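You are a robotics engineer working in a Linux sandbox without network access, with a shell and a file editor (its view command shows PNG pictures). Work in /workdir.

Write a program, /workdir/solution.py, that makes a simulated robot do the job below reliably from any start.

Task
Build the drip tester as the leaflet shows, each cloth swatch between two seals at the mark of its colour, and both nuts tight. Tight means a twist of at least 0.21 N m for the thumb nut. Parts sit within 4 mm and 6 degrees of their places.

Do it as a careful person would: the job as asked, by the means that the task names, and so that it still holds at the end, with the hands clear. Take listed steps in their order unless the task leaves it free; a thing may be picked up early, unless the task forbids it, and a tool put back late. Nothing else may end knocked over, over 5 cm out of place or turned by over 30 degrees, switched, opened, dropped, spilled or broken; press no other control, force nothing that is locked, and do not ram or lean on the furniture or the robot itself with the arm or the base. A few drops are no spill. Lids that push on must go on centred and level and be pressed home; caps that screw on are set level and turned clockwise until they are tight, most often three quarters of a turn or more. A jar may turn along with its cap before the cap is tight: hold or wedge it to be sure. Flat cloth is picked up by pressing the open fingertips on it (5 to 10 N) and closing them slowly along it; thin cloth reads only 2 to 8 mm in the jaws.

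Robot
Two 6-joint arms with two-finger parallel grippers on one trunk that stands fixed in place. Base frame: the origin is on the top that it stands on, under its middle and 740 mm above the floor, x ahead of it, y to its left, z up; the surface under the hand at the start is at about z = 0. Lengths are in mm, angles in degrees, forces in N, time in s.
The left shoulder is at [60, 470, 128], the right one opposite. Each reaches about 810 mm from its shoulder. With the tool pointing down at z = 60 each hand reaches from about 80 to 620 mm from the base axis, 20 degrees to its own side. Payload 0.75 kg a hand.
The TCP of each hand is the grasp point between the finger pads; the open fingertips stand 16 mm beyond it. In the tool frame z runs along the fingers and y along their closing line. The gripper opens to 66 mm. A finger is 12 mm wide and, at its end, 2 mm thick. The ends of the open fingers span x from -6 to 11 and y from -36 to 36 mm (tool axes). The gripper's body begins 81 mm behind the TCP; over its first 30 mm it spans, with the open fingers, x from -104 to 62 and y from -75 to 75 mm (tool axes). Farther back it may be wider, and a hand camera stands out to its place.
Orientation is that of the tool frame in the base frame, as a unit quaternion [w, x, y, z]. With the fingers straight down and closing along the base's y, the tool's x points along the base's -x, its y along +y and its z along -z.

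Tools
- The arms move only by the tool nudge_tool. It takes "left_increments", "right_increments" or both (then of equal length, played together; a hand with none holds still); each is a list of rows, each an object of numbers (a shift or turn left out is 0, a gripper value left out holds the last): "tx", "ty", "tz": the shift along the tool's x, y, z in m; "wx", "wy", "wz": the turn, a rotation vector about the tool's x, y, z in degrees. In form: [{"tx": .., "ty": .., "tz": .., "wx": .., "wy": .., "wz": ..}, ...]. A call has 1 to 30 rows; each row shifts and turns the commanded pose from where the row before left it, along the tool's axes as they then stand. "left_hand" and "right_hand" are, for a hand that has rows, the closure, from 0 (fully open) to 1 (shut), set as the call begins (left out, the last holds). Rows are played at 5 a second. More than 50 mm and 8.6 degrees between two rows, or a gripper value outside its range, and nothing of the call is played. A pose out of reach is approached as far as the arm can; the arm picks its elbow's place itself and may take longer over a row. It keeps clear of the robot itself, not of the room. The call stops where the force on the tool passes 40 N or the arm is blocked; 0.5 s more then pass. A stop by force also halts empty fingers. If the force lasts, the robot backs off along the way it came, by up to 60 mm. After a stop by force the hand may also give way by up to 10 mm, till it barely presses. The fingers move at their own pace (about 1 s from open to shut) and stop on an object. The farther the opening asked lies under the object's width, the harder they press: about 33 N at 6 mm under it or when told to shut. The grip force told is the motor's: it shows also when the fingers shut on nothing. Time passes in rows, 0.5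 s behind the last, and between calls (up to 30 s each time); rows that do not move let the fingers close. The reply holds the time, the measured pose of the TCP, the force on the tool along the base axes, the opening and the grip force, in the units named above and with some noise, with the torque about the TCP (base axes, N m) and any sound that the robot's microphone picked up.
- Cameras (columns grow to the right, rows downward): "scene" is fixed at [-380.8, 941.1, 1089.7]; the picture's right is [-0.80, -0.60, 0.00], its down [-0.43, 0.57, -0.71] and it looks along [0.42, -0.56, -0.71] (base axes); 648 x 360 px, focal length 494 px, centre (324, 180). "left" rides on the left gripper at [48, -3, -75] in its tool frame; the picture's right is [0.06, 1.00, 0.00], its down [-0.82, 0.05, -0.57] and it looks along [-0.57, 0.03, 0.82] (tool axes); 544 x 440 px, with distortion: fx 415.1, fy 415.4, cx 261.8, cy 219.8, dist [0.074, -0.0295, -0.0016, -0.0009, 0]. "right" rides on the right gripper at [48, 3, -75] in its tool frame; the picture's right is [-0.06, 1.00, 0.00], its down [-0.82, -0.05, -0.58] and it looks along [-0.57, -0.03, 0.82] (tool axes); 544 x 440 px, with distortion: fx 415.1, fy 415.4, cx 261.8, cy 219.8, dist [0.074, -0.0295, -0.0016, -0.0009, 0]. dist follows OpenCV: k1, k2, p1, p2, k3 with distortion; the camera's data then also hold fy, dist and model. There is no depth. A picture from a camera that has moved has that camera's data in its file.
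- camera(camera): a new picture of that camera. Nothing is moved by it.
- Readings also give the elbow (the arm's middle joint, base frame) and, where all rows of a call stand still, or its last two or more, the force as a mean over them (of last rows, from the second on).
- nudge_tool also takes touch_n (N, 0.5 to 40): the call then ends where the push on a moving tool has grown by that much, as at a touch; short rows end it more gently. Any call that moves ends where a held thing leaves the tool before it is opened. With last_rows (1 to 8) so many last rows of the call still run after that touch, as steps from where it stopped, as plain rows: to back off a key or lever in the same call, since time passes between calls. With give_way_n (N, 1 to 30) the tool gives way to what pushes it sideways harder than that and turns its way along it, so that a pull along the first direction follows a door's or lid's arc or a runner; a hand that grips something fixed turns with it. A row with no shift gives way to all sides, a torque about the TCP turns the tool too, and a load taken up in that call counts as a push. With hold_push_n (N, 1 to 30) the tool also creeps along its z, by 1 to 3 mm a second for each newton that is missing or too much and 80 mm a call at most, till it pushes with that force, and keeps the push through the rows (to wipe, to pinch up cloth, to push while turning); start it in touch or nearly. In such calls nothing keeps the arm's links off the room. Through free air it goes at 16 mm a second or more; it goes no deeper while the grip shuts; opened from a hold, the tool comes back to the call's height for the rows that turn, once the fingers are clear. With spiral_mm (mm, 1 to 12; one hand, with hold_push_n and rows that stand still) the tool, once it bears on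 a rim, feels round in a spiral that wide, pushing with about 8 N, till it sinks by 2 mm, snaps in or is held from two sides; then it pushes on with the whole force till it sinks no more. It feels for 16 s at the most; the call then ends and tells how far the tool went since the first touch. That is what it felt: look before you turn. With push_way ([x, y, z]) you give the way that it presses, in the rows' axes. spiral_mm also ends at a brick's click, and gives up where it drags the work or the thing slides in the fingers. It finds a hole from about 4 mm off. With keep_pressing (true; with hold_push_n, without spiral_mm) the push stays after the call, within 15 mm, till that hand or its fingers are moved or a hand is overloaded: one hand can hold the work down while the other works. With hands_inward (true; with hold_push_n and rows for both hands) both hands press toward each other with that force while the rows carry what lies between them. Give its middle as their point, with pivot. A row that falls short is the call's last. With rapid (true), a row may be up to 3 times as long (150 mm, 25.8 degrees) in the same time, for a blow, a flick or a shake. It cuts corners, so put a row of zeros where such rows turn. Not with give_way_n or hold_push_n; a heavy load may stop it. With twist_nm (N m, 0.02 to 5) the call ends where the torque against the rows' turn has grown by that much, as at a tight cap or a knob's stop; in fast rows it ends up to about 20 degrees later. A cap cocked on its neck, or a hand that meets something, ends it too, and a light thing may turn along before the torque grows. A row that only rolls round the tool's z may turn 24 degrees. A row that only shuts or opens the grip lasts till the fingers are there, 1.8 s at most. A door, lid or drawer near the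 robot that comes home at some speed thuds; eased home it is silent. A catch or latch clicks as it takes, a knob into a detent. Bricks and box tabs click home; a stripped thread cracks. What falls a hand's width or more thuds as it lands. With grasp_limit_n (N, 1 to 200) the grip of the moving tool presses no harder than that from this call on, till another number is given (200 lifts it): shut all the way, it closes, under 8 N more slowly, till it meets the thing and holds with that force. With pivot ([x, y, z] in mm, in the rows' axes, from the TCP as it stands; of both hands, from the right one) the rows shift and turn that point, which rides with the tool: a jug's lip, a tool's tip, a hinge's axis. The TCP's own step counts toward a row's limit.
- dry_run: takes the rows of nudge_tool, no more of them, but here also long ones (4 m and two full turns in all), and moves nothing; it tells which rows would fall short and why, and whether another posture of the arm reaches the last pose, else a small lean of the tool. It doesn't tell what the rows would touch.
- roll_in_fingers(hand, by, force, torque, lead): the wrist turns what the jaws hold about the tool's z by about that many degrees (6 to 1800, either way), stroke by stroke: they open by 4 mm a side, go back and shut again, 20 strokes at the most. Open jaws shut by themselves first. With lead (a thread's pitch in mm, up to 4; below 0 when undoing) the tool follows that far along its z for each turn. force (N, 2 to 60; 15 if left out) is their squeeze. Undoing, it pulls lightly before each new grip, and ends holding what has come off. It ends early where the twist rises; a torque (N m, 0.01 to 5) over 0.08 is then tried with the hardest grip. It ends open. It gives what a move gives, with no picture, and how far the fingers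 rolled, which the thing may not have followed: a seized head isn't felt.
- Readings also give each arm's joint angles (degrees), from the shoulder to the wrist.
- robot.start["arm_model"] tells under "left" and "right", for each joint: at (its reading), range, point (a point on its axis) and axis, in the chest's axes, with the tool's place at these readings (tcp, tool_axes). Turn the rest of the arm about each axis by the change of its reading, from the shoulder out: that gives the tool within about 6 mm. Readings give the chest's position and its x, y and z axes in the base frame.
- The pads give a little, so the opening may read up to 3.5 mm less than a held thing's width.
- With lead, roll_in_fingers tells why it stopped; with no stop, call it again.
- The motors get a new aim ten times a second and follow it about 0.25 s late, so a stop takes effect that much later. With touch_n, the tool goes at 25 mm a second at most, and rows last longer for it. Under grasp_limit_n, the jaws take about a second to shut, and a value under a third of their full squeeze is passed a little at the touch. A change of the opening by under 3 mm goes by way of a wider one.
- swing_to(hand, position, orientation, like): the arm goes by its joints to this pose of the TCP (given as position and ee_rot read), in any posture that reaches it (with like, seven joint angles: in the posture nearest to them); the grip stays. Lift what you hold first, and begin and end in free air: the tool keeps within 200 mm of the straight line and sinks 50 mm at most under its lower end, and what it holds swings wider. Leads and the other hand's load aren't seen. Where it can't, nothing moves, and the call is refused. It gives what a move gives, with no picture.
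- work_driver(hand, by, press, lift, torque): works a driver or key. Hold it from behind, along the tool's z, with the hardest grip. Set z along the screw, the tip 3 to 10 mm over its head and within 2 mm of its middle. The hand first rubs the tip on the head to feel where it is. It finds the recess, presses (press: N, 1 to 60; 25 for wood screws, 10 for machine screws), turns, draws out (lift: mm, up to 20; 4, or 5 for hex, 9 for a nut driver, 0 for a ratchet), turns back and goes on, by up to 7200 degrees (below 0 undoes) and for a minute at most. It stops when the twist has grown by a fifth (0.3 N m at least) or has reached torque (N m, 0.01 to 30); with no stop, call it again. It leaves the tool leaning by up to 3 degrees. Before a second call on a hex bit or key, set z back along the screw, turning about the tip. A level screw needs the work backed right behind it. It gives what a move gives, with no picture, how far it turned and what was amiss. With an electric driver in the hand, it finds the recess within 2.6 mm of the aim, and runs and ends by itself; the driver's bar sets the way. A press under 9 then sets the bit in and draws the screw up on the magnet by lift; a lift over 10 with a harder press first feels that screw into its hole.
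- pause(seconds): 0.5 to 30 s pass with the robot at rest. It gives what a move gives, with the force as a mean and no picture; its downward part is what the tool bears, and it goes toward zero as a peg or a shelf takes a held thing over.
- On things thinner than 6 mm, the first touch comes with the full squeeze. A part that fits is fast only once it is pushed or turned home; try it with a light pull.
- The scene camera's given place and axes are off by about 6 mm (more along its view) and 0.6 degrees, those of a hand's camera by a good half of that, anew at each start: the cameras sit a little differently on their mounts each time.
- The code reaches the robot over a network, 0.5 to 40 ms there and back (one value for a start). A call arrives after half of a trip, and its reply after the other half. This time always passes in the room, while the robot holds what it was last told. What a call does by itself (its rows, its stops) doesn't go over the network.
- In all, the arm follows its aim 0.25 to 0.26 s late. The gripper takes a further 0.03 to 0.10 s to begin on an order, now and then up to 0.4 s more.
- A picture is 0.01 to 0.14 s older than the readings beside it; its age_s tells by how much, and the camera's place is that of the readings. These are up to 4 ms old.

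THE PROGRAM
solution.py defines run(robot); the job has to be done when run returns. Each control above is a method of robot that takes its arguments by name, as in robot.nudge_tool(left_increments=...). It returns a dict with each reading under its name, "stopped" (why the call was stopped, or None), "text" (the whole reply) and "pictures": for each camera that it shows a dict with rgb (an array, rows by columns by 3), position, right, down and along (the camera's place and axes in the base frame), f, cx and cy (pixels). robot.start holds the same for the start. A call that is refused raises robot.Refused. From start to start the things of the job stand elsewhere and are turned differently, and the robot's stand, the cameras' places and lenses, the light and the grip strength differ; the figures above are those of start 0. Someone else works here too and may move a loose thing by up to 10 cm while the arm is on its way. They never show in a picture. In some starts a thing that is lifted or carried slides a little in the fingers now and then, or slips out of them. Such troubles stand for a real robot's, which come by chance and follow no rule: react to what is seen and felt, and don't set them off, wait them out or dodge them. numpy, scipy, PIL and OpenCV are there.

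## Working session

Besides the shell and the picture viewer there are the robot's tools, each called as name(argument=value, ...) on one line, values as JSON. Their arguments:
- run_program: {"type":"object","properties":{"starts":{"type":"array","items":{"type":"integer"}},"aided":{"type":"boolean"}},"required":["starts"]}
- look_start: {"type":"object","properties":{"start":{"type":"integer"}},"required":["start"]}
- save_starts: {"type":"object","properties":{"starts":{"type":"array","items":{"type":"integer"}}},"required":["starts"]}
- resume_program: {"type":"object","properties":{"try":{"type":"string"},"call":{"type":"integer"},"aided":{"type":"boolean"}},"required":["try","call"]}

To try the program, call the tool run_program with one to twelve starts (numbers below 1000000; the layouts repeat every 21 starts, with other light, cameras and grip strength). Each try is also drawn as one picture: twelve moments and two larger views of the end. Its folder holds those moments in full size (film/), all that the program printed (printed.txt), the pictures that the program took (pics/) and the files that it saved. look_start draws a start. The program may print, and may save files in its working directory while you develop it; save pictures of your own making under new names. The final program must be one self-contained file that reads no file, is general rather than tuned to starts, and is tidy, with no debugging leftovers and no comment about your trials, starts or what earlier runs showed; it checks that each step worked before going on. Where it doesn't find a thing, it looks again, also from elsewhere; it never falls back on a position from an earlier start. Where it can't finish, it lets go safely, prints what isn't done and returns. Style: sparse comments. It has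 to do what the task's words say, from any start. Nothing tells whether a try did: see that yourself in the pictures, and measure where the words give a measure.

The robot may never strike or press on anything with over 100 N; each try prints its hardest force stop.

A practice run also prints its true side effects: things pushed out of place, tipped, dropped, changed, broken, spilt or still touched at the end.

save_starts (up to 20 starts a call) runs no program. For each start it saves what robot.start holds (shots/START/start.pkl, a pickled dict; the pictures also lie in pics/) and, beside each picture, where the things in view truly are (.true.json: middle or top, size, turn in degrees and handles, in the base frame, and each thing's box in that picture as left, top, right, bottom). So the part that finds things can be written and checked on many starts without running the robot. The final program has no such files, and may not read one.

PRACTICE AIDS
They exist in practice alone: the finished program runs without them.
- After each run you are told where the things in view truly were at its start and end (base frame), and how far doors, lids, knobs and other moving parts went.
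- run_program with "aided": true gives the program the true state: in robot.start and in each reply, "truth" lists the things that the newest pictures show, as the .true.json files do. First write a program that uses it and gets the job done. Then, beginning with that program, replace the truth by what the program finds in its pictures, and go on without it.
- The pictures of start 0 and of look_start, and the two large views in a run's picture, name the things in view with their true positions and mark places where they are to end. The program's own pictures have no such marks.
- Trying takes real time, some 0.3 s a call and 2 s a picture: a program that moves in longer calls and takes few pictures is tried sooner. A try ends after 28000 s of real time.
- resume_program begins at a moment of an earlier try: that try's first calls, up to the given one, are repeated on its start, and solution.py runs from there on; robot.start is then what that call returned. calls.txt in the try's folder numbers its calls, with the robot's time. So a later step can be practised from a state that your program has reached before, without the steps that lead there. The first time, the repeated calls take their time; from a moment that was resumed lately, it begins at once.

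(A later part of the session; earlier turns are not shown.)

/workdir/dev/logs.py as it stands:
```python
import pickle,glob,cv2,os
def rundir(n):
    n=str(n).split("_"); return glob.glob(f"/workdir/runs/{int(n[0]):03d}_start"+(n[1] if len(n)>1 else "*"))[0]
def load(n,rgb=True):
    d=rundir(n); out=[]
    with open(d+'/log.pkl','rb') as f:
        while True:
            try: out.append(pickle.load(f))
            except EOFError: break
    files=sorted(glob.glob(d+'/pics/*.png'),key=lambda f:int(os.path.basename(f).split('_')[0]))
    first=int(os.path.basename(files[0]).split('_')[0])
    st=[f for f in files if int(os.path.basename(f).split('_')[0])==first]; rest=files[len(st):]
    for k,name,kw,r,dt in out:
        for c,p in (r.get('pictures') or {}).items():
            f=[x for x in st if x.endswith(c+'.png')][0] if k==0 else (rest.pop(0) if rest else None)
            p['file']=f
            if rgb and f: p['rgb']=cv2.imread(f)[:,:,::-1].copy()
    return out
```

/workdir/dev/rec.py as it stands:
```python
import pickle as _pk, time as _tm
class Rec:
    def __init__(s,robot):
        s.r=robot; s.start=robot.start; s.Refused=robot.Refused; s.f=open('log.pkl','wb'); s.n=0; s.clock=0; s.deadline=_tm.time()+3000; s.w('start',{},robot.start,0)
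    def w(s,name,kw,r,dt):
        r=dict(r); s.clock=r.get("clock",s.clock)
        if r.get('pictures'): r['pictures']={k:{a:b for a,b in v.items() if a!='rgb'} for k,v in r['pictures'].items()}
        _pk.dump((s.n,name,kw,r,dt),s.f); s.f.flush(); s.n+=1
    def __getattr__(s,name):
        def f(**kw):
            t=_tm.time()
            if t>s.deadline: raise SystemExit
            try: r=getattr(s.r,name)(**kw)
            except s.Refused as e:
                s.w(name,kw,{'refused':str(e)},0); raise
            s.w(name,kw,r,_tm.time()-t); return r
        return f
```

```bash
cd /workdir; cat src/e_world.py src/f_arm.py
```

```text
# ------------------------------------------------------------------- world

class World:
    """The things that have been seen so far."""

    def __init__(self):
        self.belief, self.things, self.spare, self.table = Belief(), [], None, None
        self.failed = []

    def all_of(self, kind):
        return [thing for thing in self.things if thing.kind is kind]

    def missing(self):
        return [kind for kind in KINDS if sum(not thing.lost for thing in self.all_of(kind)) < kind.count]

    def scene(self, view, first=None):
        shown = [first] * (first is not None) + [t for t in self.things if t is not first and not t.lost]
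        return [(thing.kind.shape, thing.pose) for thing in shown] + view.arm.fingers() + FIXTURES + [(self.table, frame())]

    def edges(self, view, thing):
        return visible_edges(view, view.arm.camera, self.scene(view, thing))

    def calibrate(self, arm, views):
        """Finds the table's colour and, from the fingers' outline, how the camera sits on its mount."""
        colours = np.vstack([view.image[::6, ::6].reshape(-1, 3) for view in views])
        warm = (colours[:, 1] > 70) & (colours[:, 0] > 1.12 * colours[:, 2])
        arm.table = table_colour(colours, np.median(colours[warm if warm.mean() > 0.2 else ...], axis=0))
        blend = copy.copy(views[0])
        blend.image = np.median([view.image for view in views], axis=0)
        blend.grade(arm.table)
        pieces = [line(*(FINGER_OUTLINE[[k, k + 1]] + [0, views[0].width / 2, 0])[::side] * [1, side, 1], spacing)
                  for side in ENDS for k, spacing in ((0, 1.5), (2, 0.7), (3, 1.5))]
        points, tangents = (np.vstack(a) for a in zip(*pieces))
        edges = points, tangents, np.tile([MIRROR, BLACK], (len(points), 1))
        fingers = Thing(self.belief, None)
        fingers.put(arm, frame(), frame(), np.zeros(6))
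        trials = []
        for depth in (0, -5, 5, -10, 10, -15, 15):
            self.belief.x[arm.mount] = [0, 0, depth, 0, 0, 0]
            fit = Fit(blend, fingers)
            fit.slide(edges)
            fit.settle(edges)
            fit.settle(edges)
            trials.append((fit.agreement - 0.005 * abs(depth), fit, self.belief.x))
            fit.reject()
        _, fit, self.belief.x = max(trials, key=lambda trial: trial[0])
        fit.accept()
        return fit.agreement > 0.6

    def see(self, view, sought=()):
        """Brings the belief up to date with a picture, and looks for what is sought or missing."""
        arm = view.arm
        arm.q, arm.width = view.q, view.width
        arm.age()
        arm.table = (arm.table + table_colour(view.image[::6, ::6].reshape(-1, 3), arm.table)) / 2
        view.grade(arm.table)
        for thing in self.things:
            thing.agreement = None
            self.belief.loosen(thing.slot, self.freedom(thing) * (0.12 if thing is arm.held else 0.015))
        camera = arm.camera
        shown = {thing: view.shows(view.project(camera, apply(thing.pose, thing.kind.shape.cloud))).sum()
                 / norm(thing.pose[:3, 3] - camera[:3, 3]) for thing in self.things if not thing.lost}
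        for thing in sorted(shown, key=lambda t: (t is not arm.held, t.kind is LEAFLET, -shown[t])):
            if shown[thing] and norm(thing.pose[:3, 3] - camera[:3, 3]) < 650 + thing.kind.high[0]:
                self.track(view, thing)
        self.discover(view, [kind for kind in KINDS if kind in sought or kind in self.missing()])
        view.suits = None

    def freedom(self, thing):
        """How far a thing may have been knocked, along and about the axes of its anchor."""
        turn = 0 if thing.kind.round else 1
        if isinstance(thing.parent, Hand):
            return np.array([4, 0.7, 4, 1.5, 8, 2])
        if thing.parent:
            return np.array([2, 2, 1.5, 1.5, 1.5, turn])
        if thing.kind is FUNNEL or thing.dropped or thing.offset[2, 2] < 0.9:
            return np.array([6, 6, 3, 3, 3, 6])
        return np.array([6, 6, 0, 0, 0, 3 * turn])

    def match(self, view, thing, edges):
        fit = Fit(view, thing, alone=thing.kind is LEAFLET)
        before = view.project(view.arm.camera, apply(thing.pose, edges[0]))
        fit.slide(edges)
        fit.settle(edges)
        if np.abs(view.project(view.arm.camera, apply(thing.pose, edges[0])) - before).max() > 5:
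            fit.settle(self.edges(view, thing))
        return fit

    def track(self, view, thing):
        edges = self.edges(view, thing)
        if DISTINCT[tuple(edges[2].T)].sum() < 8:
            return
        fit = self.match(view, thing, edges)
        if fit.agreement >= 0.75 and fit.surprise() < 5:
            return fit.accept()
        tight = fit.agreement if fit.count >= 8 and fit.surprise() < 5 else 0
        found, cov = self.belief.x, self.belief.cov.copy()
        fit.reject()
        self.belief.loosen(thing.slot, self.freedom(thing))
        loose = self.match(view, thing, edges)
        if loose.agreement >= max(0.6, tight + 0.12) and loose.count >= 14:
            return loose.accept()
        self.belief.x, self.belief.cov = found, cov
        if tight >= 0.5:
            return fit.accept()
        fit.reject()
        thing.agreement = fit.agreement
        near = norm(thing.pose[:3, 3] - view.arm.camera[:3, 3]) < 500
        if not thing.parent and near and fit.count >= (20 if thing.kind.round else 60) and fit.agreement < 0.3:
            thing.lost = True

    def unexplained(self, view):
        """The pixels that should show the bare table."""
        camera, (width, height) = view.arm.camera, view.size
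        pixels = np.mgrid[1.5:width:4, 1.5:height:4].T.reshape(-1, 2)
        ranges, materials, _ = cast(self.scene(view), camera[:3, 3], view.rays(camera, pixels))
        bare = ((materials == TABLE) & (ranges < 700)).reshape(-1, len(np.arange(1.5, width, 4))).astype(np.uint8)
        return cv2.erode(cv2.resize(bare, (width, height), interpolation=cv2.INTER_NEAREST), np.ones((5, 5))) > 0

    def discover(self, view, kinds):
        bare = self.unexplained(view) if kinds else None
        for kind in kinds:
            while ((kind.round or kind in self.missing())
                   and any(self.adopt(view, kind, seeds) for seeds in self.candidates(view, kind, bare))):
                bare = self.unexplained(view)

    def candidates(self, view, kind, bare):
        """For each patch of the kind's colour, poses from which to start a fit."""
        camera = view.arm.camera
        size = kind.high - kind.low
        patches = cv2.morphologyEx(((view.suits[kind.colour] > 128) & bare).astype(np.uint8), cv2.MORPH_OPEN, np.ones((2, 2)))
        _, labels, stats, _ = cv2.connectedComponentsWithStats(cv2.morphologyEx(patches, cv2.MORPH_CLOSE, np.ones((3, 3))))
        by_table = cv2.dilate(view.suits[TABLE], np.ones((7, 7))) > 200

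        def dropped(mask, height):
            return view.dropped(np.argwhere(mask)[:, ::-1], height)

        for label in 1 + np.argsort(-stats[1:, cv2.CC_STAT_AREA])[:8]:
            if stats[label, cv2.CC_STAT_AREA] < 25:
                break
            patch = labels == label
            level = kind.height * (1 if kind is SLEEVE else 0.55) if kind.round else 7 * (kind is not LEAFLET)
            middle = dropped(patch, level).mean(0)
            area = stats[label, cv2.CC_STAT_AREA] * (norm(middle - camera[:3, 3]) / view.lens[0, 0])**2
            if area < 0.15 * min(size[0] * size[1], 40000) or area > 4 * size[0] * max(size[1:]):
                continue
            if kind.round:
                yield self.round_seeds(kind, lambda height: dropped(patch, height).mean(0))
            else:
                yield self.straight_seeds(kind, middle, dropped(patch & by_table, level))

    def round_seeds(self, kind, middle_at):
        fallen = kind is FUNNEL or any(thing.lost and thing.dropped for thing in self.all_of(kind))
        seeds = []
        for tipped in (0, *kind.rests) if fallen else (0,):
            lying = 0 < tipped < 180
            middle = middle_at(kind.width / 2 if lying else kind.height * (1 if kind is SLEEVE else 0.55))
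            sigma = 5 + 0.15 * kind.height
            sigmas = [sigma, sigma, 2.5 * fallen, 2 * fallen, 4 * fallen, 10 * lying]
            seeds += [(frame(middle * [1, 1, 0], rot_z(yaw)), kind.resting(tipped), sigmas)
                      for yaw in (range(0, 360, 20) if lying else (0,))]
        if fallen:
            seeds.append((shifted(seeds[0][0], SEAL.height * UP), *seeds[0][1:]))
        return seeds

    def straight_seeds(self, kind, middle, rim):
        """Lays a long side of the kind along the straightest stretches of the patch's rim."""
        seeds = []
        for _ in range(2):
            if len(rim) < 20:
                break
            normals = np.array([rot_z(angle)[1] for angle in range(0, 180, 2)])
            levels = ((rim - middle) @ normals.T / 4).round()
            tallies = [np.unique(column, return_counts=True) for column in levels.T]
            best = np.argmax([counts.max() for _, counts in tallies])
            on_line = np.abs(levels[:, best] - tallies[best][0][tallies[best][1].argmax()]) < 1.5
            inward = normals[best] * np.sign((middle - rim[on_line].mean(0)) @ normals[best])
            along = rim[on_line] @ np.cross(inward, UP)
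            centre = (rim[on_line][along.argmin()] + rim[on_line][along.argmax()]) / 2 - kind.low[1] * inward
            sigma = max(2 * kind.high[0] - np.ptp(along), 0) / 5 + 5
            seeds += [(frame(centre * [1, 1, 0], rot_z(heading(inward) - 90 + flip)), frame(), [sigma, 5, 0, 0, 0, 3])
                      for flip in ((0, 180) if kind is BASE else (0,))]
            rim = rim[~on_line]
        return seeds

    def adopt(self, view, kind, seeds):
        """Takes the best of the seeds for a thing of this kind, if the picture bears it out."""
        if not seeds:
            return False
        lost = [thing for thing in self.all_of(kind) if thing.lost]
        self.spare = self.spare or Thing(self.belief, kind)
        thing = min(lost, key=lambda t: norm(t.pose[:3, 3] - seeds[0][0][:3, 3])) if lost else self.spare
        thing.kind = kind
        before = self.belief.x.copy(), self.belief.cov.copy(), thing.anchor, thing.offset
        trials = []
        for anchor, offset, sigmas in seeds:
            thing.put(None, anchor, offset, np.multiply(sigmas, [1, 1, 0, 0, 0, 0]))
            trials.append((self.slid(view, thing), thing.hinge, offset, sigmas))
        fits = []
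        for score, anchor, offset, sigmas in sorted(trials, key=lambda trial: -trial[0])[:3]:
            if score > 0.3:
                thing.put(None, anchor, offset, np.maximum(sigmas, [15, 15, 0, 0, 0, 0]))
                fit = self.settled(view, thing)
                fits.append((fit.agreement * self.convincing(view, fit), thing.hinge, offset, sigmas))
        if fits and max(fit[0] for fit in fits) >= 0.7:
            _, anchor, offset, sigmas = max(fits, key=lambda fit: fit[0])
            thing.put(None, anchor, offset, np.multiply(sigmas, [0, 0, 1, 1, 1, 4]) + [60, 60, 0, 0, 0, 0])
            self.settled(view, thing, alone=kind is LEAFLET).accept()
            if thing is self.spare:
                self.things.append(thing)
                self.spare = None
            return True
        self.belief.x, self.belief.cov, thing.anchor, thing.offset = before
        return False

    def slid(self, view, thing):
        edges = visible_edges(view, view.arm.camera, [(thing.kind.shape, thing.pose), (self.table, frame())], everywhere=True)
        return Fit(view, thing, alone=True).slide(edges)

    def settled(self, view, thing, alone=True):
        fit = Fit(view, thing, alone)
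        if thing.kind.round or not alone:
            fit.unsettled = fit.spread * 1e-4
        for _ in range(1 + alone):
            fit.settle(self.edges(view, thing))
        return fit

    def convincing(self, view, fit):
        thing = fit.thing
        whole = visible_edges(view, view.arm.camera, [(thing.kind.shape, thing.pose), (self.table, frame())], everywhere=True)[2]
        share = fit.count / max(DISTINCT[tuple(whole.T)].sum(), 1)
        centre = apply(thing.pose, thing.kind.shape.centre)
        crowded = any(outside(other.kind.planes, apply(inv(other.pose), [centre]))[0] < -3
                      for other in self.things if other is not thing and not other.lost and not other.parent
                      and not thing.dropped)
        placed = self.on_table(thing.pose[:3, 3], 25) and (thing.kind is not LEAFLET or thing.pose[0, 1] > 0.8)
        return (placed and fit.count >= 12 and share > (0.6 if thing.kind.round else 0.1 if thing.kind is LEAFLET else 0.35)
                and fit.vagueness() < 3.5 and not crowded and self.filling(view, thing) > 0.5)

    def filling(self, view, thing):
        """How well the pixels that the thing covers have its colours."""
        camera = view.arm.camera
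        corners = np.clip(view.project(camera, apply(thing.pose, thing.kind.shape.cloud)), BORDER, view.size - BORDER)
        pixels = np.stack(np.meshgrid(*np.linspace(corners.min(0), corners.max(0), 24).T), -1).reshape(-1, 2)
        _, materials, owners = cast(self.scene(view, thing), camera[:3, 3], view.rays(camera, pixels))
        own = (owners == 0) & (materials != MIRROR)
        return view.suit(materials[own], pixels[own]).sum() / max(own.sum(), 1)


    def on_table(self, points, margin):
        return outside(self.table.prisms[0][0], np.atleast_2d(points) * [1, 1, 0] - 100 * UP).max() < -margin

    def survey(self, views):
        """Finds the table's outline, then what is on it."""
        corners = []
        for view in views:
            view.arm.q = view.q
            view.grade(view.arm.table)
            bare = cv2.erode((view.suits[TABLE] > 240).astype(np.uint8), np.ones((5, 5)))
            _, labels, stats, _ = cv2.connectedComponentsWithStats(bare)
            pixels = np.argwhere((bare > 0) & (stats[labels, cv2.CC_STAT_AREA] > 8000))[::7, ::-1]
            spots = view.dropped(pixels, 0)
            corners.append(spots[norm(spots - view.arm.camera[:3, 3], axis=1) < 700])
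            view.suits = None
        outline = cv2.boxPoints(cv2.minAreaRect(np.vstack(corners)[:, :2].astype(np.float32)))
        self.table = convex(np.array([[x, y, z] for x, y in outline for z in (-200, -0.05)]), TABLE)
        for view in views + views[::-1]:
            self.see(view, KINDS)
            for thing in self.things:
                thing.support += 0 if thing.agreement is None else thing.agreement - 0.65
        self.things = [t for kind in KINDS for t in sorted(self.all_of(kind), key=lambda t: -t.support)[:kind.count]]


# --------------------------------------------------------------------- arm

class Trouble(Exception):
    """A step did not work."""


class Arm(Hand):
    """Moves a hand to true poses in spite of the give and the friction in its joints.

    A joint comes to rest short of its aim by its sag and its play; both are learnt from move to move.
    """

    SAG = np.array([0, 0.17, 0.2, 0, 0, 0])
    PLAY = np.array([0.3, 0.55, 0.5, 0.12, 0.12, 0.25])
    DRIFT = np.array([[0.04, 0.3, 0.35, 0.03, 0.1, 0.03], [0.05, 0.08, 0.08, 0.02, 0.02, 0.03]]).T
    SCATTER = np.array([0.08, 0.09, 0.09, 0.2, 0.2, 0.25])

    def __init__(self, robot, belief, name):
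        super().__init__(belief, name)
        self.robot, self.stopped, self.verdicts = robot, None, {}
        self.lag, self.lag_cov = np.c_[np.zeros(6), self.PLAY], np.zeros((6, 2, 2))
        self.doubt_lag(1.5)
        self.read(robot.start)
        self.forget_aim()

    def read(self, reply):
        w, x, y, z = reply[f"{self.name}_ee_rot"]
        q = inverse(self.name, frame(reply[f"{self.name}_position"], Rotation.from_quat([x, y, z, w]).as_matrix()))
        told = np.delete(reply[f"{self.name}_joint angles"], 2)
        self.q = q if q is not None and np.abs(q - told).max() < 1 else told
        self.width, self.force = reply[f"{self.name}_grip_width"], np.array(reply[f"{self.name}_force"])
        self.stopped = reply.get("stopped") or ("out of reach" if "out of reach" in reply.get("text", "") else None)
        return reply

    def aim_for(self, q, way=0):
        return q - self.SAG * gravity(self.name, q) + self.lag[:, 0] + way * self.lag[:, 1]

    def doubt_lag(self, share):
        self.lag_cov += (share * self.DRIFT[..., None])**2 * np.eye(2)

    def learn_lag(self, way, scatter):
        rates = np.c_[np.ones(6), way] * np.abs(way)[:, None]
        shared = np.einsum("jab,jb->ja", self.lag_cov, rates)
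        gain = shared / ((shared * rates).sum(1) + scatter**2)[:, None]
        self.lag = self.lag + gain * np.clip(self.aim - self.aim_for(self.q, way), -0.8, 0.8)[:, None]
        self.lag[:, 1] = np.clip(self.lag[:, 1], 0.3 * self.PLAY, 1.8 * self.PLAY)
        self.lag_cov = self.lag_cov - gain[:, :, None] * shared[:, None]

    def forget_aim(self):
        self.aim, self.aim_known = self.aim_for(self.q), False

    def renew_aim(self):
        """After a stop the robot's own aim is unknown; a swing to where the hand is sets it."""
        aim = self.aim_for(self.q)
        pose = forward(self.name, aim)
        x, y, z, w = Rotation.from_matrix(pose[:3, :3]).as_quat()
        try:
            self.read(self.robot.swing_to(hand=self.name, position=pose[:3, 3].tolist(), orientation=[w, x, y, z],
                                          like=np.insert(aim, 2, 0).tolist()))
        except self.robot.Refused:
            return
        self.aim, self.aim_known = aim, not self.stopped

    def rows(self, steps):
        return {f"{self.name}_increments": [dict(zip(("tx", "ty", "tz", "wx", "wy", "wz"), step.tolist()))
                                            for step in steps * np.repeat([1e-3, 1], 3)]}

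    def steps_through(self, aims):
        poses = [forward(self.name, q) for q in [self.aim, *aims]]
        return np.array([step_between(a, b) for a, b in zip(poses, poses[1:])])

    def allowed(self, pose):
        """Whether the robot lets the hand come this close to its own body."""
        inward = min((SHOULDER[self.name] - pose[:3, 3]) * [1, 1, 0], -pose[:3, 3] * [1, 1, 0], key=norm)
        if norm(inward) > 225:
            return True
        key = (*(pose[:3, 3] / 6).round(), *(pose[:3, :3].ravel() * 12).round())
        if key not in self.verdicts:
            low = self.joints_for(shifted(pose, 4 * inward / norm(inward) - 2 * UP))
            if low is None:
                return False
            aims = [*np.linspace(self.aim, low - [0, 10, 0, 0, 0, 0], 5)[1:], self.aim_for(low)]
            self.verdicts[key] = "row 5" not in self.robot.dry_run(**self.rows(self.steps_through(aims)))["text"]
        return self.verdicts[key]

    def send(self, steps, **options):
        for first in range(0, len(steps), 30):
            reply = self.read(self.robot.nudge_tool(**self.rows(steps[first:first + 30]), **options))
            if self.stopped:
                self.forget_aim()
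                break
        return reply

    def steer(self, aims, **options):
        steps, self.aim = self.steps_through(aims), aims[-1]
        self.send(steps, **options)
        if np.abs(self.aim - self.q).max() > 6:
            self.forget_aim()
        if self.stopped:
            raise Trouble(f"the {self.name} arm was stopped: {self.stopped}")

    def follow(self, path, stride=45.0, touching=False, **options):
        """Goes through these joint readings, and eases into the last."""

        def between(start, end):
            poses = [forward(self.name, q) for q in np.linspace(start, end, 5)]
            steps = np.array([step_between(a, b) for a, b in zip(poses, poses[1:])])
            count = 4 * max(norm(steps[:, :3], axis=1).max() / stride, norm(steps[:, 3:], axis=1).max() / 7.8)
            return list(np.linspace(start, end, int(count) + 2)[1:])

        aims, at, way, before = [self.aim], self.q, np.zeros(6), self.q
        for goal in path:
            moving = np.abs(goal - at) > 0.04
            way = np.where(moving, np.sign(goal - at), way)
            start, end = (np.where(moving, self.aim_for(q, way), aims[-1]) for q in (at, goal))
            if len(aims) == 1 and np.abs(start - self.aim)[:3].max() > 0.3:
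                aims += between(self.aim, start)
            aims += between(aims[-1], end)
            at = goal
        if norm(aims[-1] - aims[-2]) > 1.5:
            aims[-1:] = [aims[-2] + share * (aims[-1] - aims[-2]) for share in (0.6, 0.9, 1)]
        self.steer(aims[1:], **options)
        self.doubt_lag(0.1 + min(norm(at - before) / 40, 1))
        if self.aim_known and not touching:
            self.learn_lag(way, self.SCATTER * (1 + stride / 30 + 2 * ~moving))

    def straight(self, pose, stride=12.0, touching=False):
        start = self.pose
        count = int(norm(pose[:3, 3] - start[:3, 3]) / 30) + 1
        path = [self.joints_for(stepped(start, k / count * step_between(start, pose))) for k in range(1, count + 1)]
        if any(goal is None for goal in path):
            raise Trouble("out of reach")
        self.follow(path, stride, touching)

    def roll(self, to, rate, width, **options):
        """Sets the jaws, then turns the last joint; tells whether the twist ended the turn."""
        by = SIDE[self.name] * (to - self.aim[5])
        count = int(abs(by) / rate) + 1
        self.aim = np.r_[self.aim[:5], to]
        self.send(np.outer([0] * 3 + [by / count] * count, np.eye(6)[5]), **self.closure(width), **options)
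        if self.stopped and "torque" not in self.stopped:
            raise Trouble(f"the {self.name} arm was stopped: {self.stopped}")
        return bool(self.stopped)

    def relax(self):
        """Stops pressing on whatever the hand touches."""
        self.steer([self.aim_for(self.q)])

    def miss(self, pose, point):
        """How far a point of the tool must still shift, and the tool turn, in base axes."""
        now = self.pose
        return np.r_[apply(pose, point) - apply(now, point), rotvec(pose[:3, :3] @ now[:3, :3].T)]

    def settle(self, pose, point, tolerances, tries=3):
        for _ in range(tries):
            if norm(self.miss(pose, point) / tolerances) < 1:
                break
            self.straight(pose, stride=5)

    def closure(self, width):
        return {f"{self.name}_hand": float(np.clip(1 - width / (OPEN + 0.6), 0, 1) * (width < OPEN))}

    def jaws(self, width):
        self.send(np.zeros((1, 6)), **self.closure(width))
        self.doubt_lag(0.5)

    def grips(self, kind):
        return -5 < self.width - kind.width < 2.5

    def picture(self):
        return View(self.robot.camera(camera=self.name)["pictures"][self.name], self)
```

```bash
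cd /workdir; cat src/g_plan.py dev/harness.py dev/ov.py dev/lib.py
```

```text
# ---------------------------------------------------------------- planning

def box(x, y, z):
    return np.array(list(itertools.product(x, y, z)), float)


FINGER_CORNERS = np.vstack([box((-4, 10), (0, 3), [16]), box((-16, 21), (0, 20), [-25]), box((-24, 30), (0, 24), (-55, -78))])
BODY_CORNERS = [box((-28, 30), (-76, 76), (-125, -78)), box((20, 66), (-14, 14), (-94, -68)),
                box((-106, -28), (-24, 24), (-148, -100)), box((-36, 36), (-36, 36), (-235, -125))]
FINGER_PLANES, BODY_PLANES = hull(FINGER_CORNERS), [hull(corners) for corners in BODY_CORNERS]
PAD = np.array([2.0, 0, 10])
HOVER, LIFT = 30.0, 25.0


def grasp(kind, pose, tilt):
    """A thing's pose in the tool frame when it is held at this tilt, with the fingertips clear of its support."""
    lean = (abs(tilt) - tipping(pose)) * DEG
    height = apply(pose, kind.grip * UP)[2] - apply(pose, kind.shape.points)[:, 2].min()
    short = max(0, 1.2 + 6 * np.cos(lean) + 8 * abs(np.sin(lean)) - height) / max(np.cos(lean), 0.5)
    return frame(PAD * [kind is not NUT, 1, 1] + short * UP) @ inv(tool_pose(kind.grip * UP, 0, tilt))


def backed(pose, by):
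    return pose @ frame(-by * UP)


def overlap(kind, relative):
    """How far the tool must back off for the fingertips to be clear of the thing."""
    return 16 - apply(relative, kind.shape.points[np.abs(kind.shape.points[:, 0]) < 30])[:, 2].min()


def shadow_gap(kind, pose, points):
    """The least gap between a thing and these points, as seen from above."""
    sides = ConvexHull(apply(pose, kind.shape.points)[:, :2]).equations
    points = points[norm(points[:, :2] - pose[:2, 3], axis=1) < 260]
    return (sides[:, :2] @ points[:, :2].T + sides[:, 2:]).max(0).min(initial=200)


class Room:
    """Points on everything that a hand has to keep clear of."""

    def __init__(self, world, without=()):
        placed = [(t.kind.shape, t.pose) for t in world.things if t not in without and not isinstance(t.parent, Hand)]
        self.cloud = np.vstack([apply(pose, shape.cloud) for shape, pose in placed + FIXTURES])
        self.failed = world.failed

    def bad_record(self, pose):
        """How often a step has failed with the hand in much this pose."""
        return sum(norm(step_between(pose, other) / np.repeat([25, 14], 3)) < 1 for other in self.failed)

    def clearance(self, arm, pose, q, width, load=None):
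        """The least gap to the fingers, the rest of the arm or a load, given as (kind, pose in the tool frame)."""
        tips = apply(pose, np.vstack([FINGER_CORNERS + [0, width / 2, 0], FINGER_CORNERS * [1, -1, 1] - [0, width / 2, 0]]))
        lowest = tips[:, 2].min()
        local = (self.cloud - pose[:3, 3]) @ pose[:3, :3]
        near = norm(local + 90 * UP, axis=1) < 260
        gaps = [lowest + 30 * (lowest > 0), apply(pose, np.vstack(BODY_CORNERS))[:, 2].min() - 12]
        if near.any():
            gaps += [outside(planes, local[near]).min() - 5 for planes in BODY_PLANES]
            beside = local[near & (self.cloud[:, 2] > lowest - 0.6 - 30 * (load is not None))]
            if len(beside):
                gaps.append(outside(FINGER_PLANES, np.c_[beside[:, 0], np.abs(beside[:, 1]) - width / 2, beside[:, 2]]).min())
            if load:
                gaps += [outside(load[0].planes, apply(inv(load[1]), local[near])).min(),
                         apply(pose @ load[1], load[0].shape.points)[:, 2].min()]
        elbow, wrist = chain(arm.name, q)[2][2:4]
        high = self.cloud[(self.cloud[:, 2] > 100) & (norm(self.cloud[:, :2] - SHOULDER[arm.name][:2], axis=1) > 110)]
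        shares = np.clip((high - elbow) @ (wrist - elbow) / FOREARM**2, 0, 1)
        return min(*gaps, norm(high - elbow - np.outer(shares, wrist - elbow), axis=1).min() - 45)

    def gap_around(self, kind, pose, above=-1.0):
        return shadow_gap(kind, pose, self.cloud[self.cloud[:, 2] > above])


def strain(q):
    """How awkward a posture is; None if it can't be had with room to spare."""
    if q is None or q[2] < 32 or np.any(q < JOINT_MIN + 8) or np.any(q > JOINT_MAX - 6) or q[4] < 12:
        return None
    return max(0, 55 - q[2]) / 15 + (q[3] / 60)**2 + (q[5] / 130)**2 + max(0, 30 - q[4]) / 15


def best_turn(arm, room, kind, relative, pose, rise, width):
    """The cheapest way (cost, turn about the thing's axis) for the hand to hold a thing at `pose`.

    The hand has to back off from there, and to lift the thing by `rise`.
    """
    ways = []
    away = overlap(kind, relative) + HOVER
    for turn in np.arange(0, 360, 15 if kind.round else 180) + heading(pose[2]) * kind.round * (tipping(pose) > 5):
        tool = pose @ frame(rotation=rot_z(turn)) @ inv(relative)
        if abs(tool[2, 1]) > 0.2 or tool[2, 2] > 0.05:
            continue
        poses = [tool, shifted(tool, rise * UP), backed(tool, away), shifted(tool, rise / 2 * UP), backed(tool, away / 2)]
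        joints = [arm.joints_for(p) for p in poses[:3]]
        strains = [strain(q) for q in joints]
        if None not in strains:
            cost = max(strains) + 10 * abs(tool[2, 1]) + 1.5 * room.bad_record(tool)
            ways.append((cost, turn, poses, joints + joints[:2]))
    best = (np.inf, None)
    for cost, turn, poses, joints in sorted(ways, key=lambda way: way[0]):
        if cost >= best[0]:
            break
        gap = np.inf
        for p, q in zip(poses, joints):
            gap = min(gap, room.clearance(arm, p, q, width))
            if gap < 0.8:
                break
        else:
            cost += max(0, 12 / (gap + 1) - 1)
            if cost < best[0] and arm.allowed(poses[0]):
                best = (cost, turn)
    return best


def seat_turn(arm, room, seat):
    kind = arm.held.kind
    return best_turn(arm, room, kind, inv(arm.pose) @ arm.held.pose, seat.pose, seat.depth + LIFT, kind.width + 5)


def fouls_gripper(kind, relative):
    return min(outside(planes, apply(relative, kind.shape.cloud)).min() for planes in BODY_PLANES) < 5


Transfer = collections.namedtuple("Transfer", "cost arm relative turn", defaults=(np.inf, None, None, None))


def cheapest(ways):
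    return min(ways, key=lambda way: way[0])


def best_transfer(arms, room, kind, start, seat):
    """The cheapest way to take a thing from the pose `start` to a seat in one go."""
    best = Transfer()
    if kind.height < 10 and room.gap_around(kind, start, above=kind.height + 2) < 1:
        return best
    tilts = list(enumerate(kind.tilts))
    if seat.support is None or seat.support.kind is BLOCK:
        leans = {tilt: max(abs(abs(tilt) - tipping(pose)) for pose in (start, seat.pose)) for tilt in range(-170, 180, 10)}
        tilts = sorted((abs(lean - 8) / 12 + (tilt < 0), tilt) for tilt, lean in leans.items() if lean < 62)
    for penalty, tilt in tilts:
        relative = grasp(kind, start, tilt)
        for arm in arms if penalty < best.cost and not fouls_gripper(kind, relative) else ():
            cost, turn = best_turn(arm, room, kind, relative, start, LIFT, kind.opening)
            if cost + penalty < best.cost:
                cost += penalty + best_turn(arm, room, kind, relative, seat.pose, seat.depth + LIFT, kind.width + 5)[0]
                best = cheapest([best, Transfer(cost, arm, relative, turn)])
    return best


def route(arm, room, goal, load):
    """Joint readings that lead to `goal` over everything."""

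    def raised(q, height, pull):
        pose = arm.pose_at(q)
        outward = (pose[:3, 3] - SHOULDER[arm.name]) * [1, 1, 0]
        for share in np.linspace(min(pull, max(0, 1 - 230 / norm(outward))), 0.6, 12):
            found = arm.joints_for(shifted(pose, max(0, height - pose[2, 3]) * UP - share * outward))
            if strain(found) is not None:
                return found
        return q

    def gap(a, b):
        count = int(np.abs(b - a) @ [9, 9, 7, 3, 3, 2] / 25) + 2
        return min(room.clearance(arm, arm.pose_at(q), q, arm.width, load) for q in np.linspace(a, b, count))

    ends = [arm.q, goal]
    wanted = min(22, *(gap(q, q) - 3 for q in ends))
    far = norm(arm.pose_at(goal)[:2, 3] - arm.pose[:2, 3]) > 90
    hang = -apply(arm.pose @ load[1], load[0].shape.points)[:, 2].min() + arm.pose[2, 3] if load else 16
    best = (-np.inf, None)
    for pull, height in itertools.product((0, 0.2, 0.4), (150 * far + hang + np.arange(0, 250, 50))):
        up, over = (raised(q, height, pull) for q in ends)
        least = min(gap(up, over) - 22 * far, gap(arm.q, up) - wanted, gap(over, goal) - wanted) - wanted * (not far)
        best = max(best, (least, [up, over, goal]), key=lambda way: way[0])
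        if least >= 0:
            break
    if best[0] < -min(18, wanted + 10):
        raise Trouble("no free way")
    return best[1]

"""dev wrapper: logging, overlays, checkpoints. config in /workdir/dev/cfg.json"""
import json,os,io,traceback,functools
import lib
from lib import *
from rec import Rec
KN={k.name:k for k in KINDS}
class P(pickle.Pickler):
    def persistent_id(s,o):
        if isinstance(o,Kind): return o.name
        if isinstance(o,Rec): return 'robot'
class U(pickle.Unpickler):
    robot=None
    def persistent_load(s,i): return s.robot if i=='robot' else KN[i]
def restore(f,robot=None):
    u=U(open(f,'rb')); u.robot=robot; return u.load()
def run(robot):
    cfg=json.load(open('/workdir/dev/cfg.json')); cv2.setNumThreads(1)
    R=Rec(robot); out=open('trace.txt','w'); t0=time.time(); os.makedirs('ov',exist_ok=True); os.makedirs('ck',exist_ok=True)
    R.deadline=t0+cfg.get('limit',2400)
    if cfg.get('resume'):
        job=restore(cfg['resume'],R); R.n=job._n
        for a in job.arms: a.read(robot.start) if a.name+'_position' in robot.start else 0
    else: job=Job(R)
    def log(*a): print('%4d'%(R.n-1),*a,file=out,flush=True)
    lib.log=log
    def wrap_(cls,name,after=None,before=None):
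        f=getattr(cls,name)
        @functools.wraps(f)
        def g(s,*a,**k):
            if before: before(s,*a,**k)
            r=f(s,*a,**k)
            if after: after(r,s,*a,**k)
            return r
        setattr(cls,name,g)
    def ck(s,*a):
        s._n=R.n; P(open('ck/%04d.pkl'%(R.n-1),'wb')).dump(s)
    def nm(r,s,seats):
        t,tr,seat=r; log('MOVE t=%.0f real=%.0f'%(R.clock,time.time()-t0),t.kind.name,t.pose[:3,3].round(),tr.arm.name,'cost %.1f tilt %.0f turn %d'%(tr.cost,angle_between(tr.relative[:3,2],-UP),tr.turn),'->',seat.support.kind.name if seat.support else 'table',seat.place[:3,3])
        if cfg.get('stop') and seat.support and t.kind.name==cfg['stop']: raise SystemExit
    wrap_(Job,'next_move',nm); wrap_(Job,'advance',None,lambda s,*a,**k:ck(s))
    def seen(r,w,v,*a):
        if job.steps is None: return
        h=v.arm.held
        log('  look',' '.join('%s:%.2f%s'%(t.kind.name[:4],t.agreement,'?'*t.lost) for t in w.things if t.agreement is not None and (t.parent or t.agreement<.6 or t.kind is BASE or norm(t.pose[:3,3]-v.arm.pose[:3,3])<110)),('held '+str(w.belief.x[h.slot])) if h else '')
        cv2.imwrite('ov/%04d.jpg'%(R.n-1),overlay(w,v),[cv2.IMWRITE_JPEG_QUALITY,88])
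    def pre(w,v,*a):
        if job.steps is not None and cfg.get('keep'): P(open('ck/see%04d.pkl'%(R.n-1),'wb')).dump((w,v.arm))
    wrap_(World,'see',seen,pre)
    def fol(r,a,path,*x,**k):
        if job.steps is None: return
        g=a.pose_at(path[-1]); log('  %s to'%a.name[0],g[:3,3].round(1),'miss',a.miss(g,PAD).round(1),'F',a.force.round())
    wrap_(Arm,'follow',fol)
    wrap_(Arm,'jaws',lambda r,a,w,**k:log('  jaws',w,'->',a.width,a.stopped or ''))
    for n in ('pick','place','release','park','recover','vantage','screw_down','put_down'):
        if hasattr(Job,n): wrap_(Job,n,None,lambda s,*a,n=n,**k:log(' '+n,*[x for x in a if isinstance(x,(str,Exception))]))
    wrap_(Job,'release',lambda r,s,arm,seat,*a:log('  SEATED',seat.thing and step_between(seat.pose,seat.thing.pose).round(1),seat.thing and seat.thing.agreement))
    ti=Trouble.__init__
    nt=[0]
    def tinit(s,*a):
        log('TROUBLE',*a); Exception.__init__(s,*a); nt[0]+=1
        if nt[0]>cfg.get('troubles',10): raise SystemExit
    Trouble.__init__=tinit
    try:
        if cfg.get('exec'): exec(open(cfg['exec']).read(),dict(globals(),job=job,robot=R,log=log,t0=t0))
        else: getattr(job,'work',job.build)()
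    except SystemExit: log('exit')
    except Exception:
        log(traceback.format_exc()); print(traceback.format_exc()[-300:])
    ck(job); log('END t=%.0f real=%.0f'%(R.clock,time.time()-t0)); print('real %.0f'%(time.time()-t0),'troubles',nt[0],'open',[x.kind.name for st in job.steps or [] for x in st if not x.done][:2])
import sys; sys.path[:0]=['/workdir','/workdir/dev']
from mont import *
from logs import rundir
d=rundir(sys.argv[1]); cols=int(sys.argv[2]); sc=float(sys.argv[3])
mont([f'{d}/ov/{int(a):04d}.jpg' for a in sys.argv[4:]],cols,'/workdir/tmp/m.png',sc,sys.argv[4:])
import sys,glob,time,pickle; sys.path[:0]=['/workdir/dev','/workdir']
for f in sorted(glob.glob('/workdir/src/*.py')): exec(compile(open(f).read(),f,'exec'))
from logs import *
from mont import mont
np.set_printoptions(precision=2,suppress=True,linewidth=170)
def rpose(r,h):
    q=r[h+'_ee_rot']; return frame(r[h+'_position'],Rotation.from_quat([q[1],q[2],q[3],q[0]]).as_matrix())
NAME={'drip tester base':'base','white lower plate':'white plate','teal upper plate':'teal plate','tube yoke':'yoke','drip cup':'cup','spacer sleeve':'sleeve','rubber seal':'seal','blue swatch hoop':'blue hoop','orange swatch hoop':'orange hoop','water tube':'tube','funnel':'funnel'}
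def overlay(w,v,z=2,text=True):
    im=cv2.resize((255*(np.clip(v.image,0,255)[:,:,::-1]/255.)**.8).astype(np.uint8),None,fx=z,fy=z,interpolation=cv2.INTER_CUBIC); C=v.arm.camera; lab=[]
    for t in w.things:
        e=w.edges(v,t)
        if not len(e[0]): continue
        uv,n=v.trace(C,apply(t.pose,e[0]),e[1]@t.pose[:3,:3].T)
        for u,nn,s in zip(uv,n,e[2]):
            tt=np.array([-nn[1],nn[0]]); p=[tuple(((u+k*tt+.5)*z*16-8).astype(int).tolist()) for k in (-1,1)]; cv2.line(im,*p,(255,0,255) if t.lost else (0,0,255) if DISTINCT[tuple(s)] else (0,200,0),1,cv2.LINE_AA,4)
        lab.append((uv.mean(0),t.kind.name[:6]+(' %.2f'%t.agreement if t.agreement is not None else '')))
    im=cv2.rotate(im,cv2.ROTATE_180)
    if text:
        for u,s in lab: cv2.putText(im,s,tuple(((v.size-u)*z+[8,-14*z]).astype(int).tolist()),0,.3*z,(255,60,0),z//2+1 if z>2 else 1,cv2.LINE_AA)
    return im
def compare(w,truth):
    out=[]
    for t in w.things:
        c=apply(t.pose,t.kind.height/2*UP); d=[np.array(a['centre'][:2])-c[:2] for a in truth if NAME.get(a['name'])==t.kind.name]; d=min(d,key=norm) if d else None
        out.append('%s%s %s'%(t.kind.name,'?'*t.lost,('err %.1f %.1f'%tuple(d)) if d is not None and norm(d)<40 else 'at %.0f %.0f'%tuple(c[:2]))+(' tilt %.0f'%angle_between(t.pose[:3,2],UP) if t.pose[2,2]<.9999 else ''))
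    return '; '.join(out)
```

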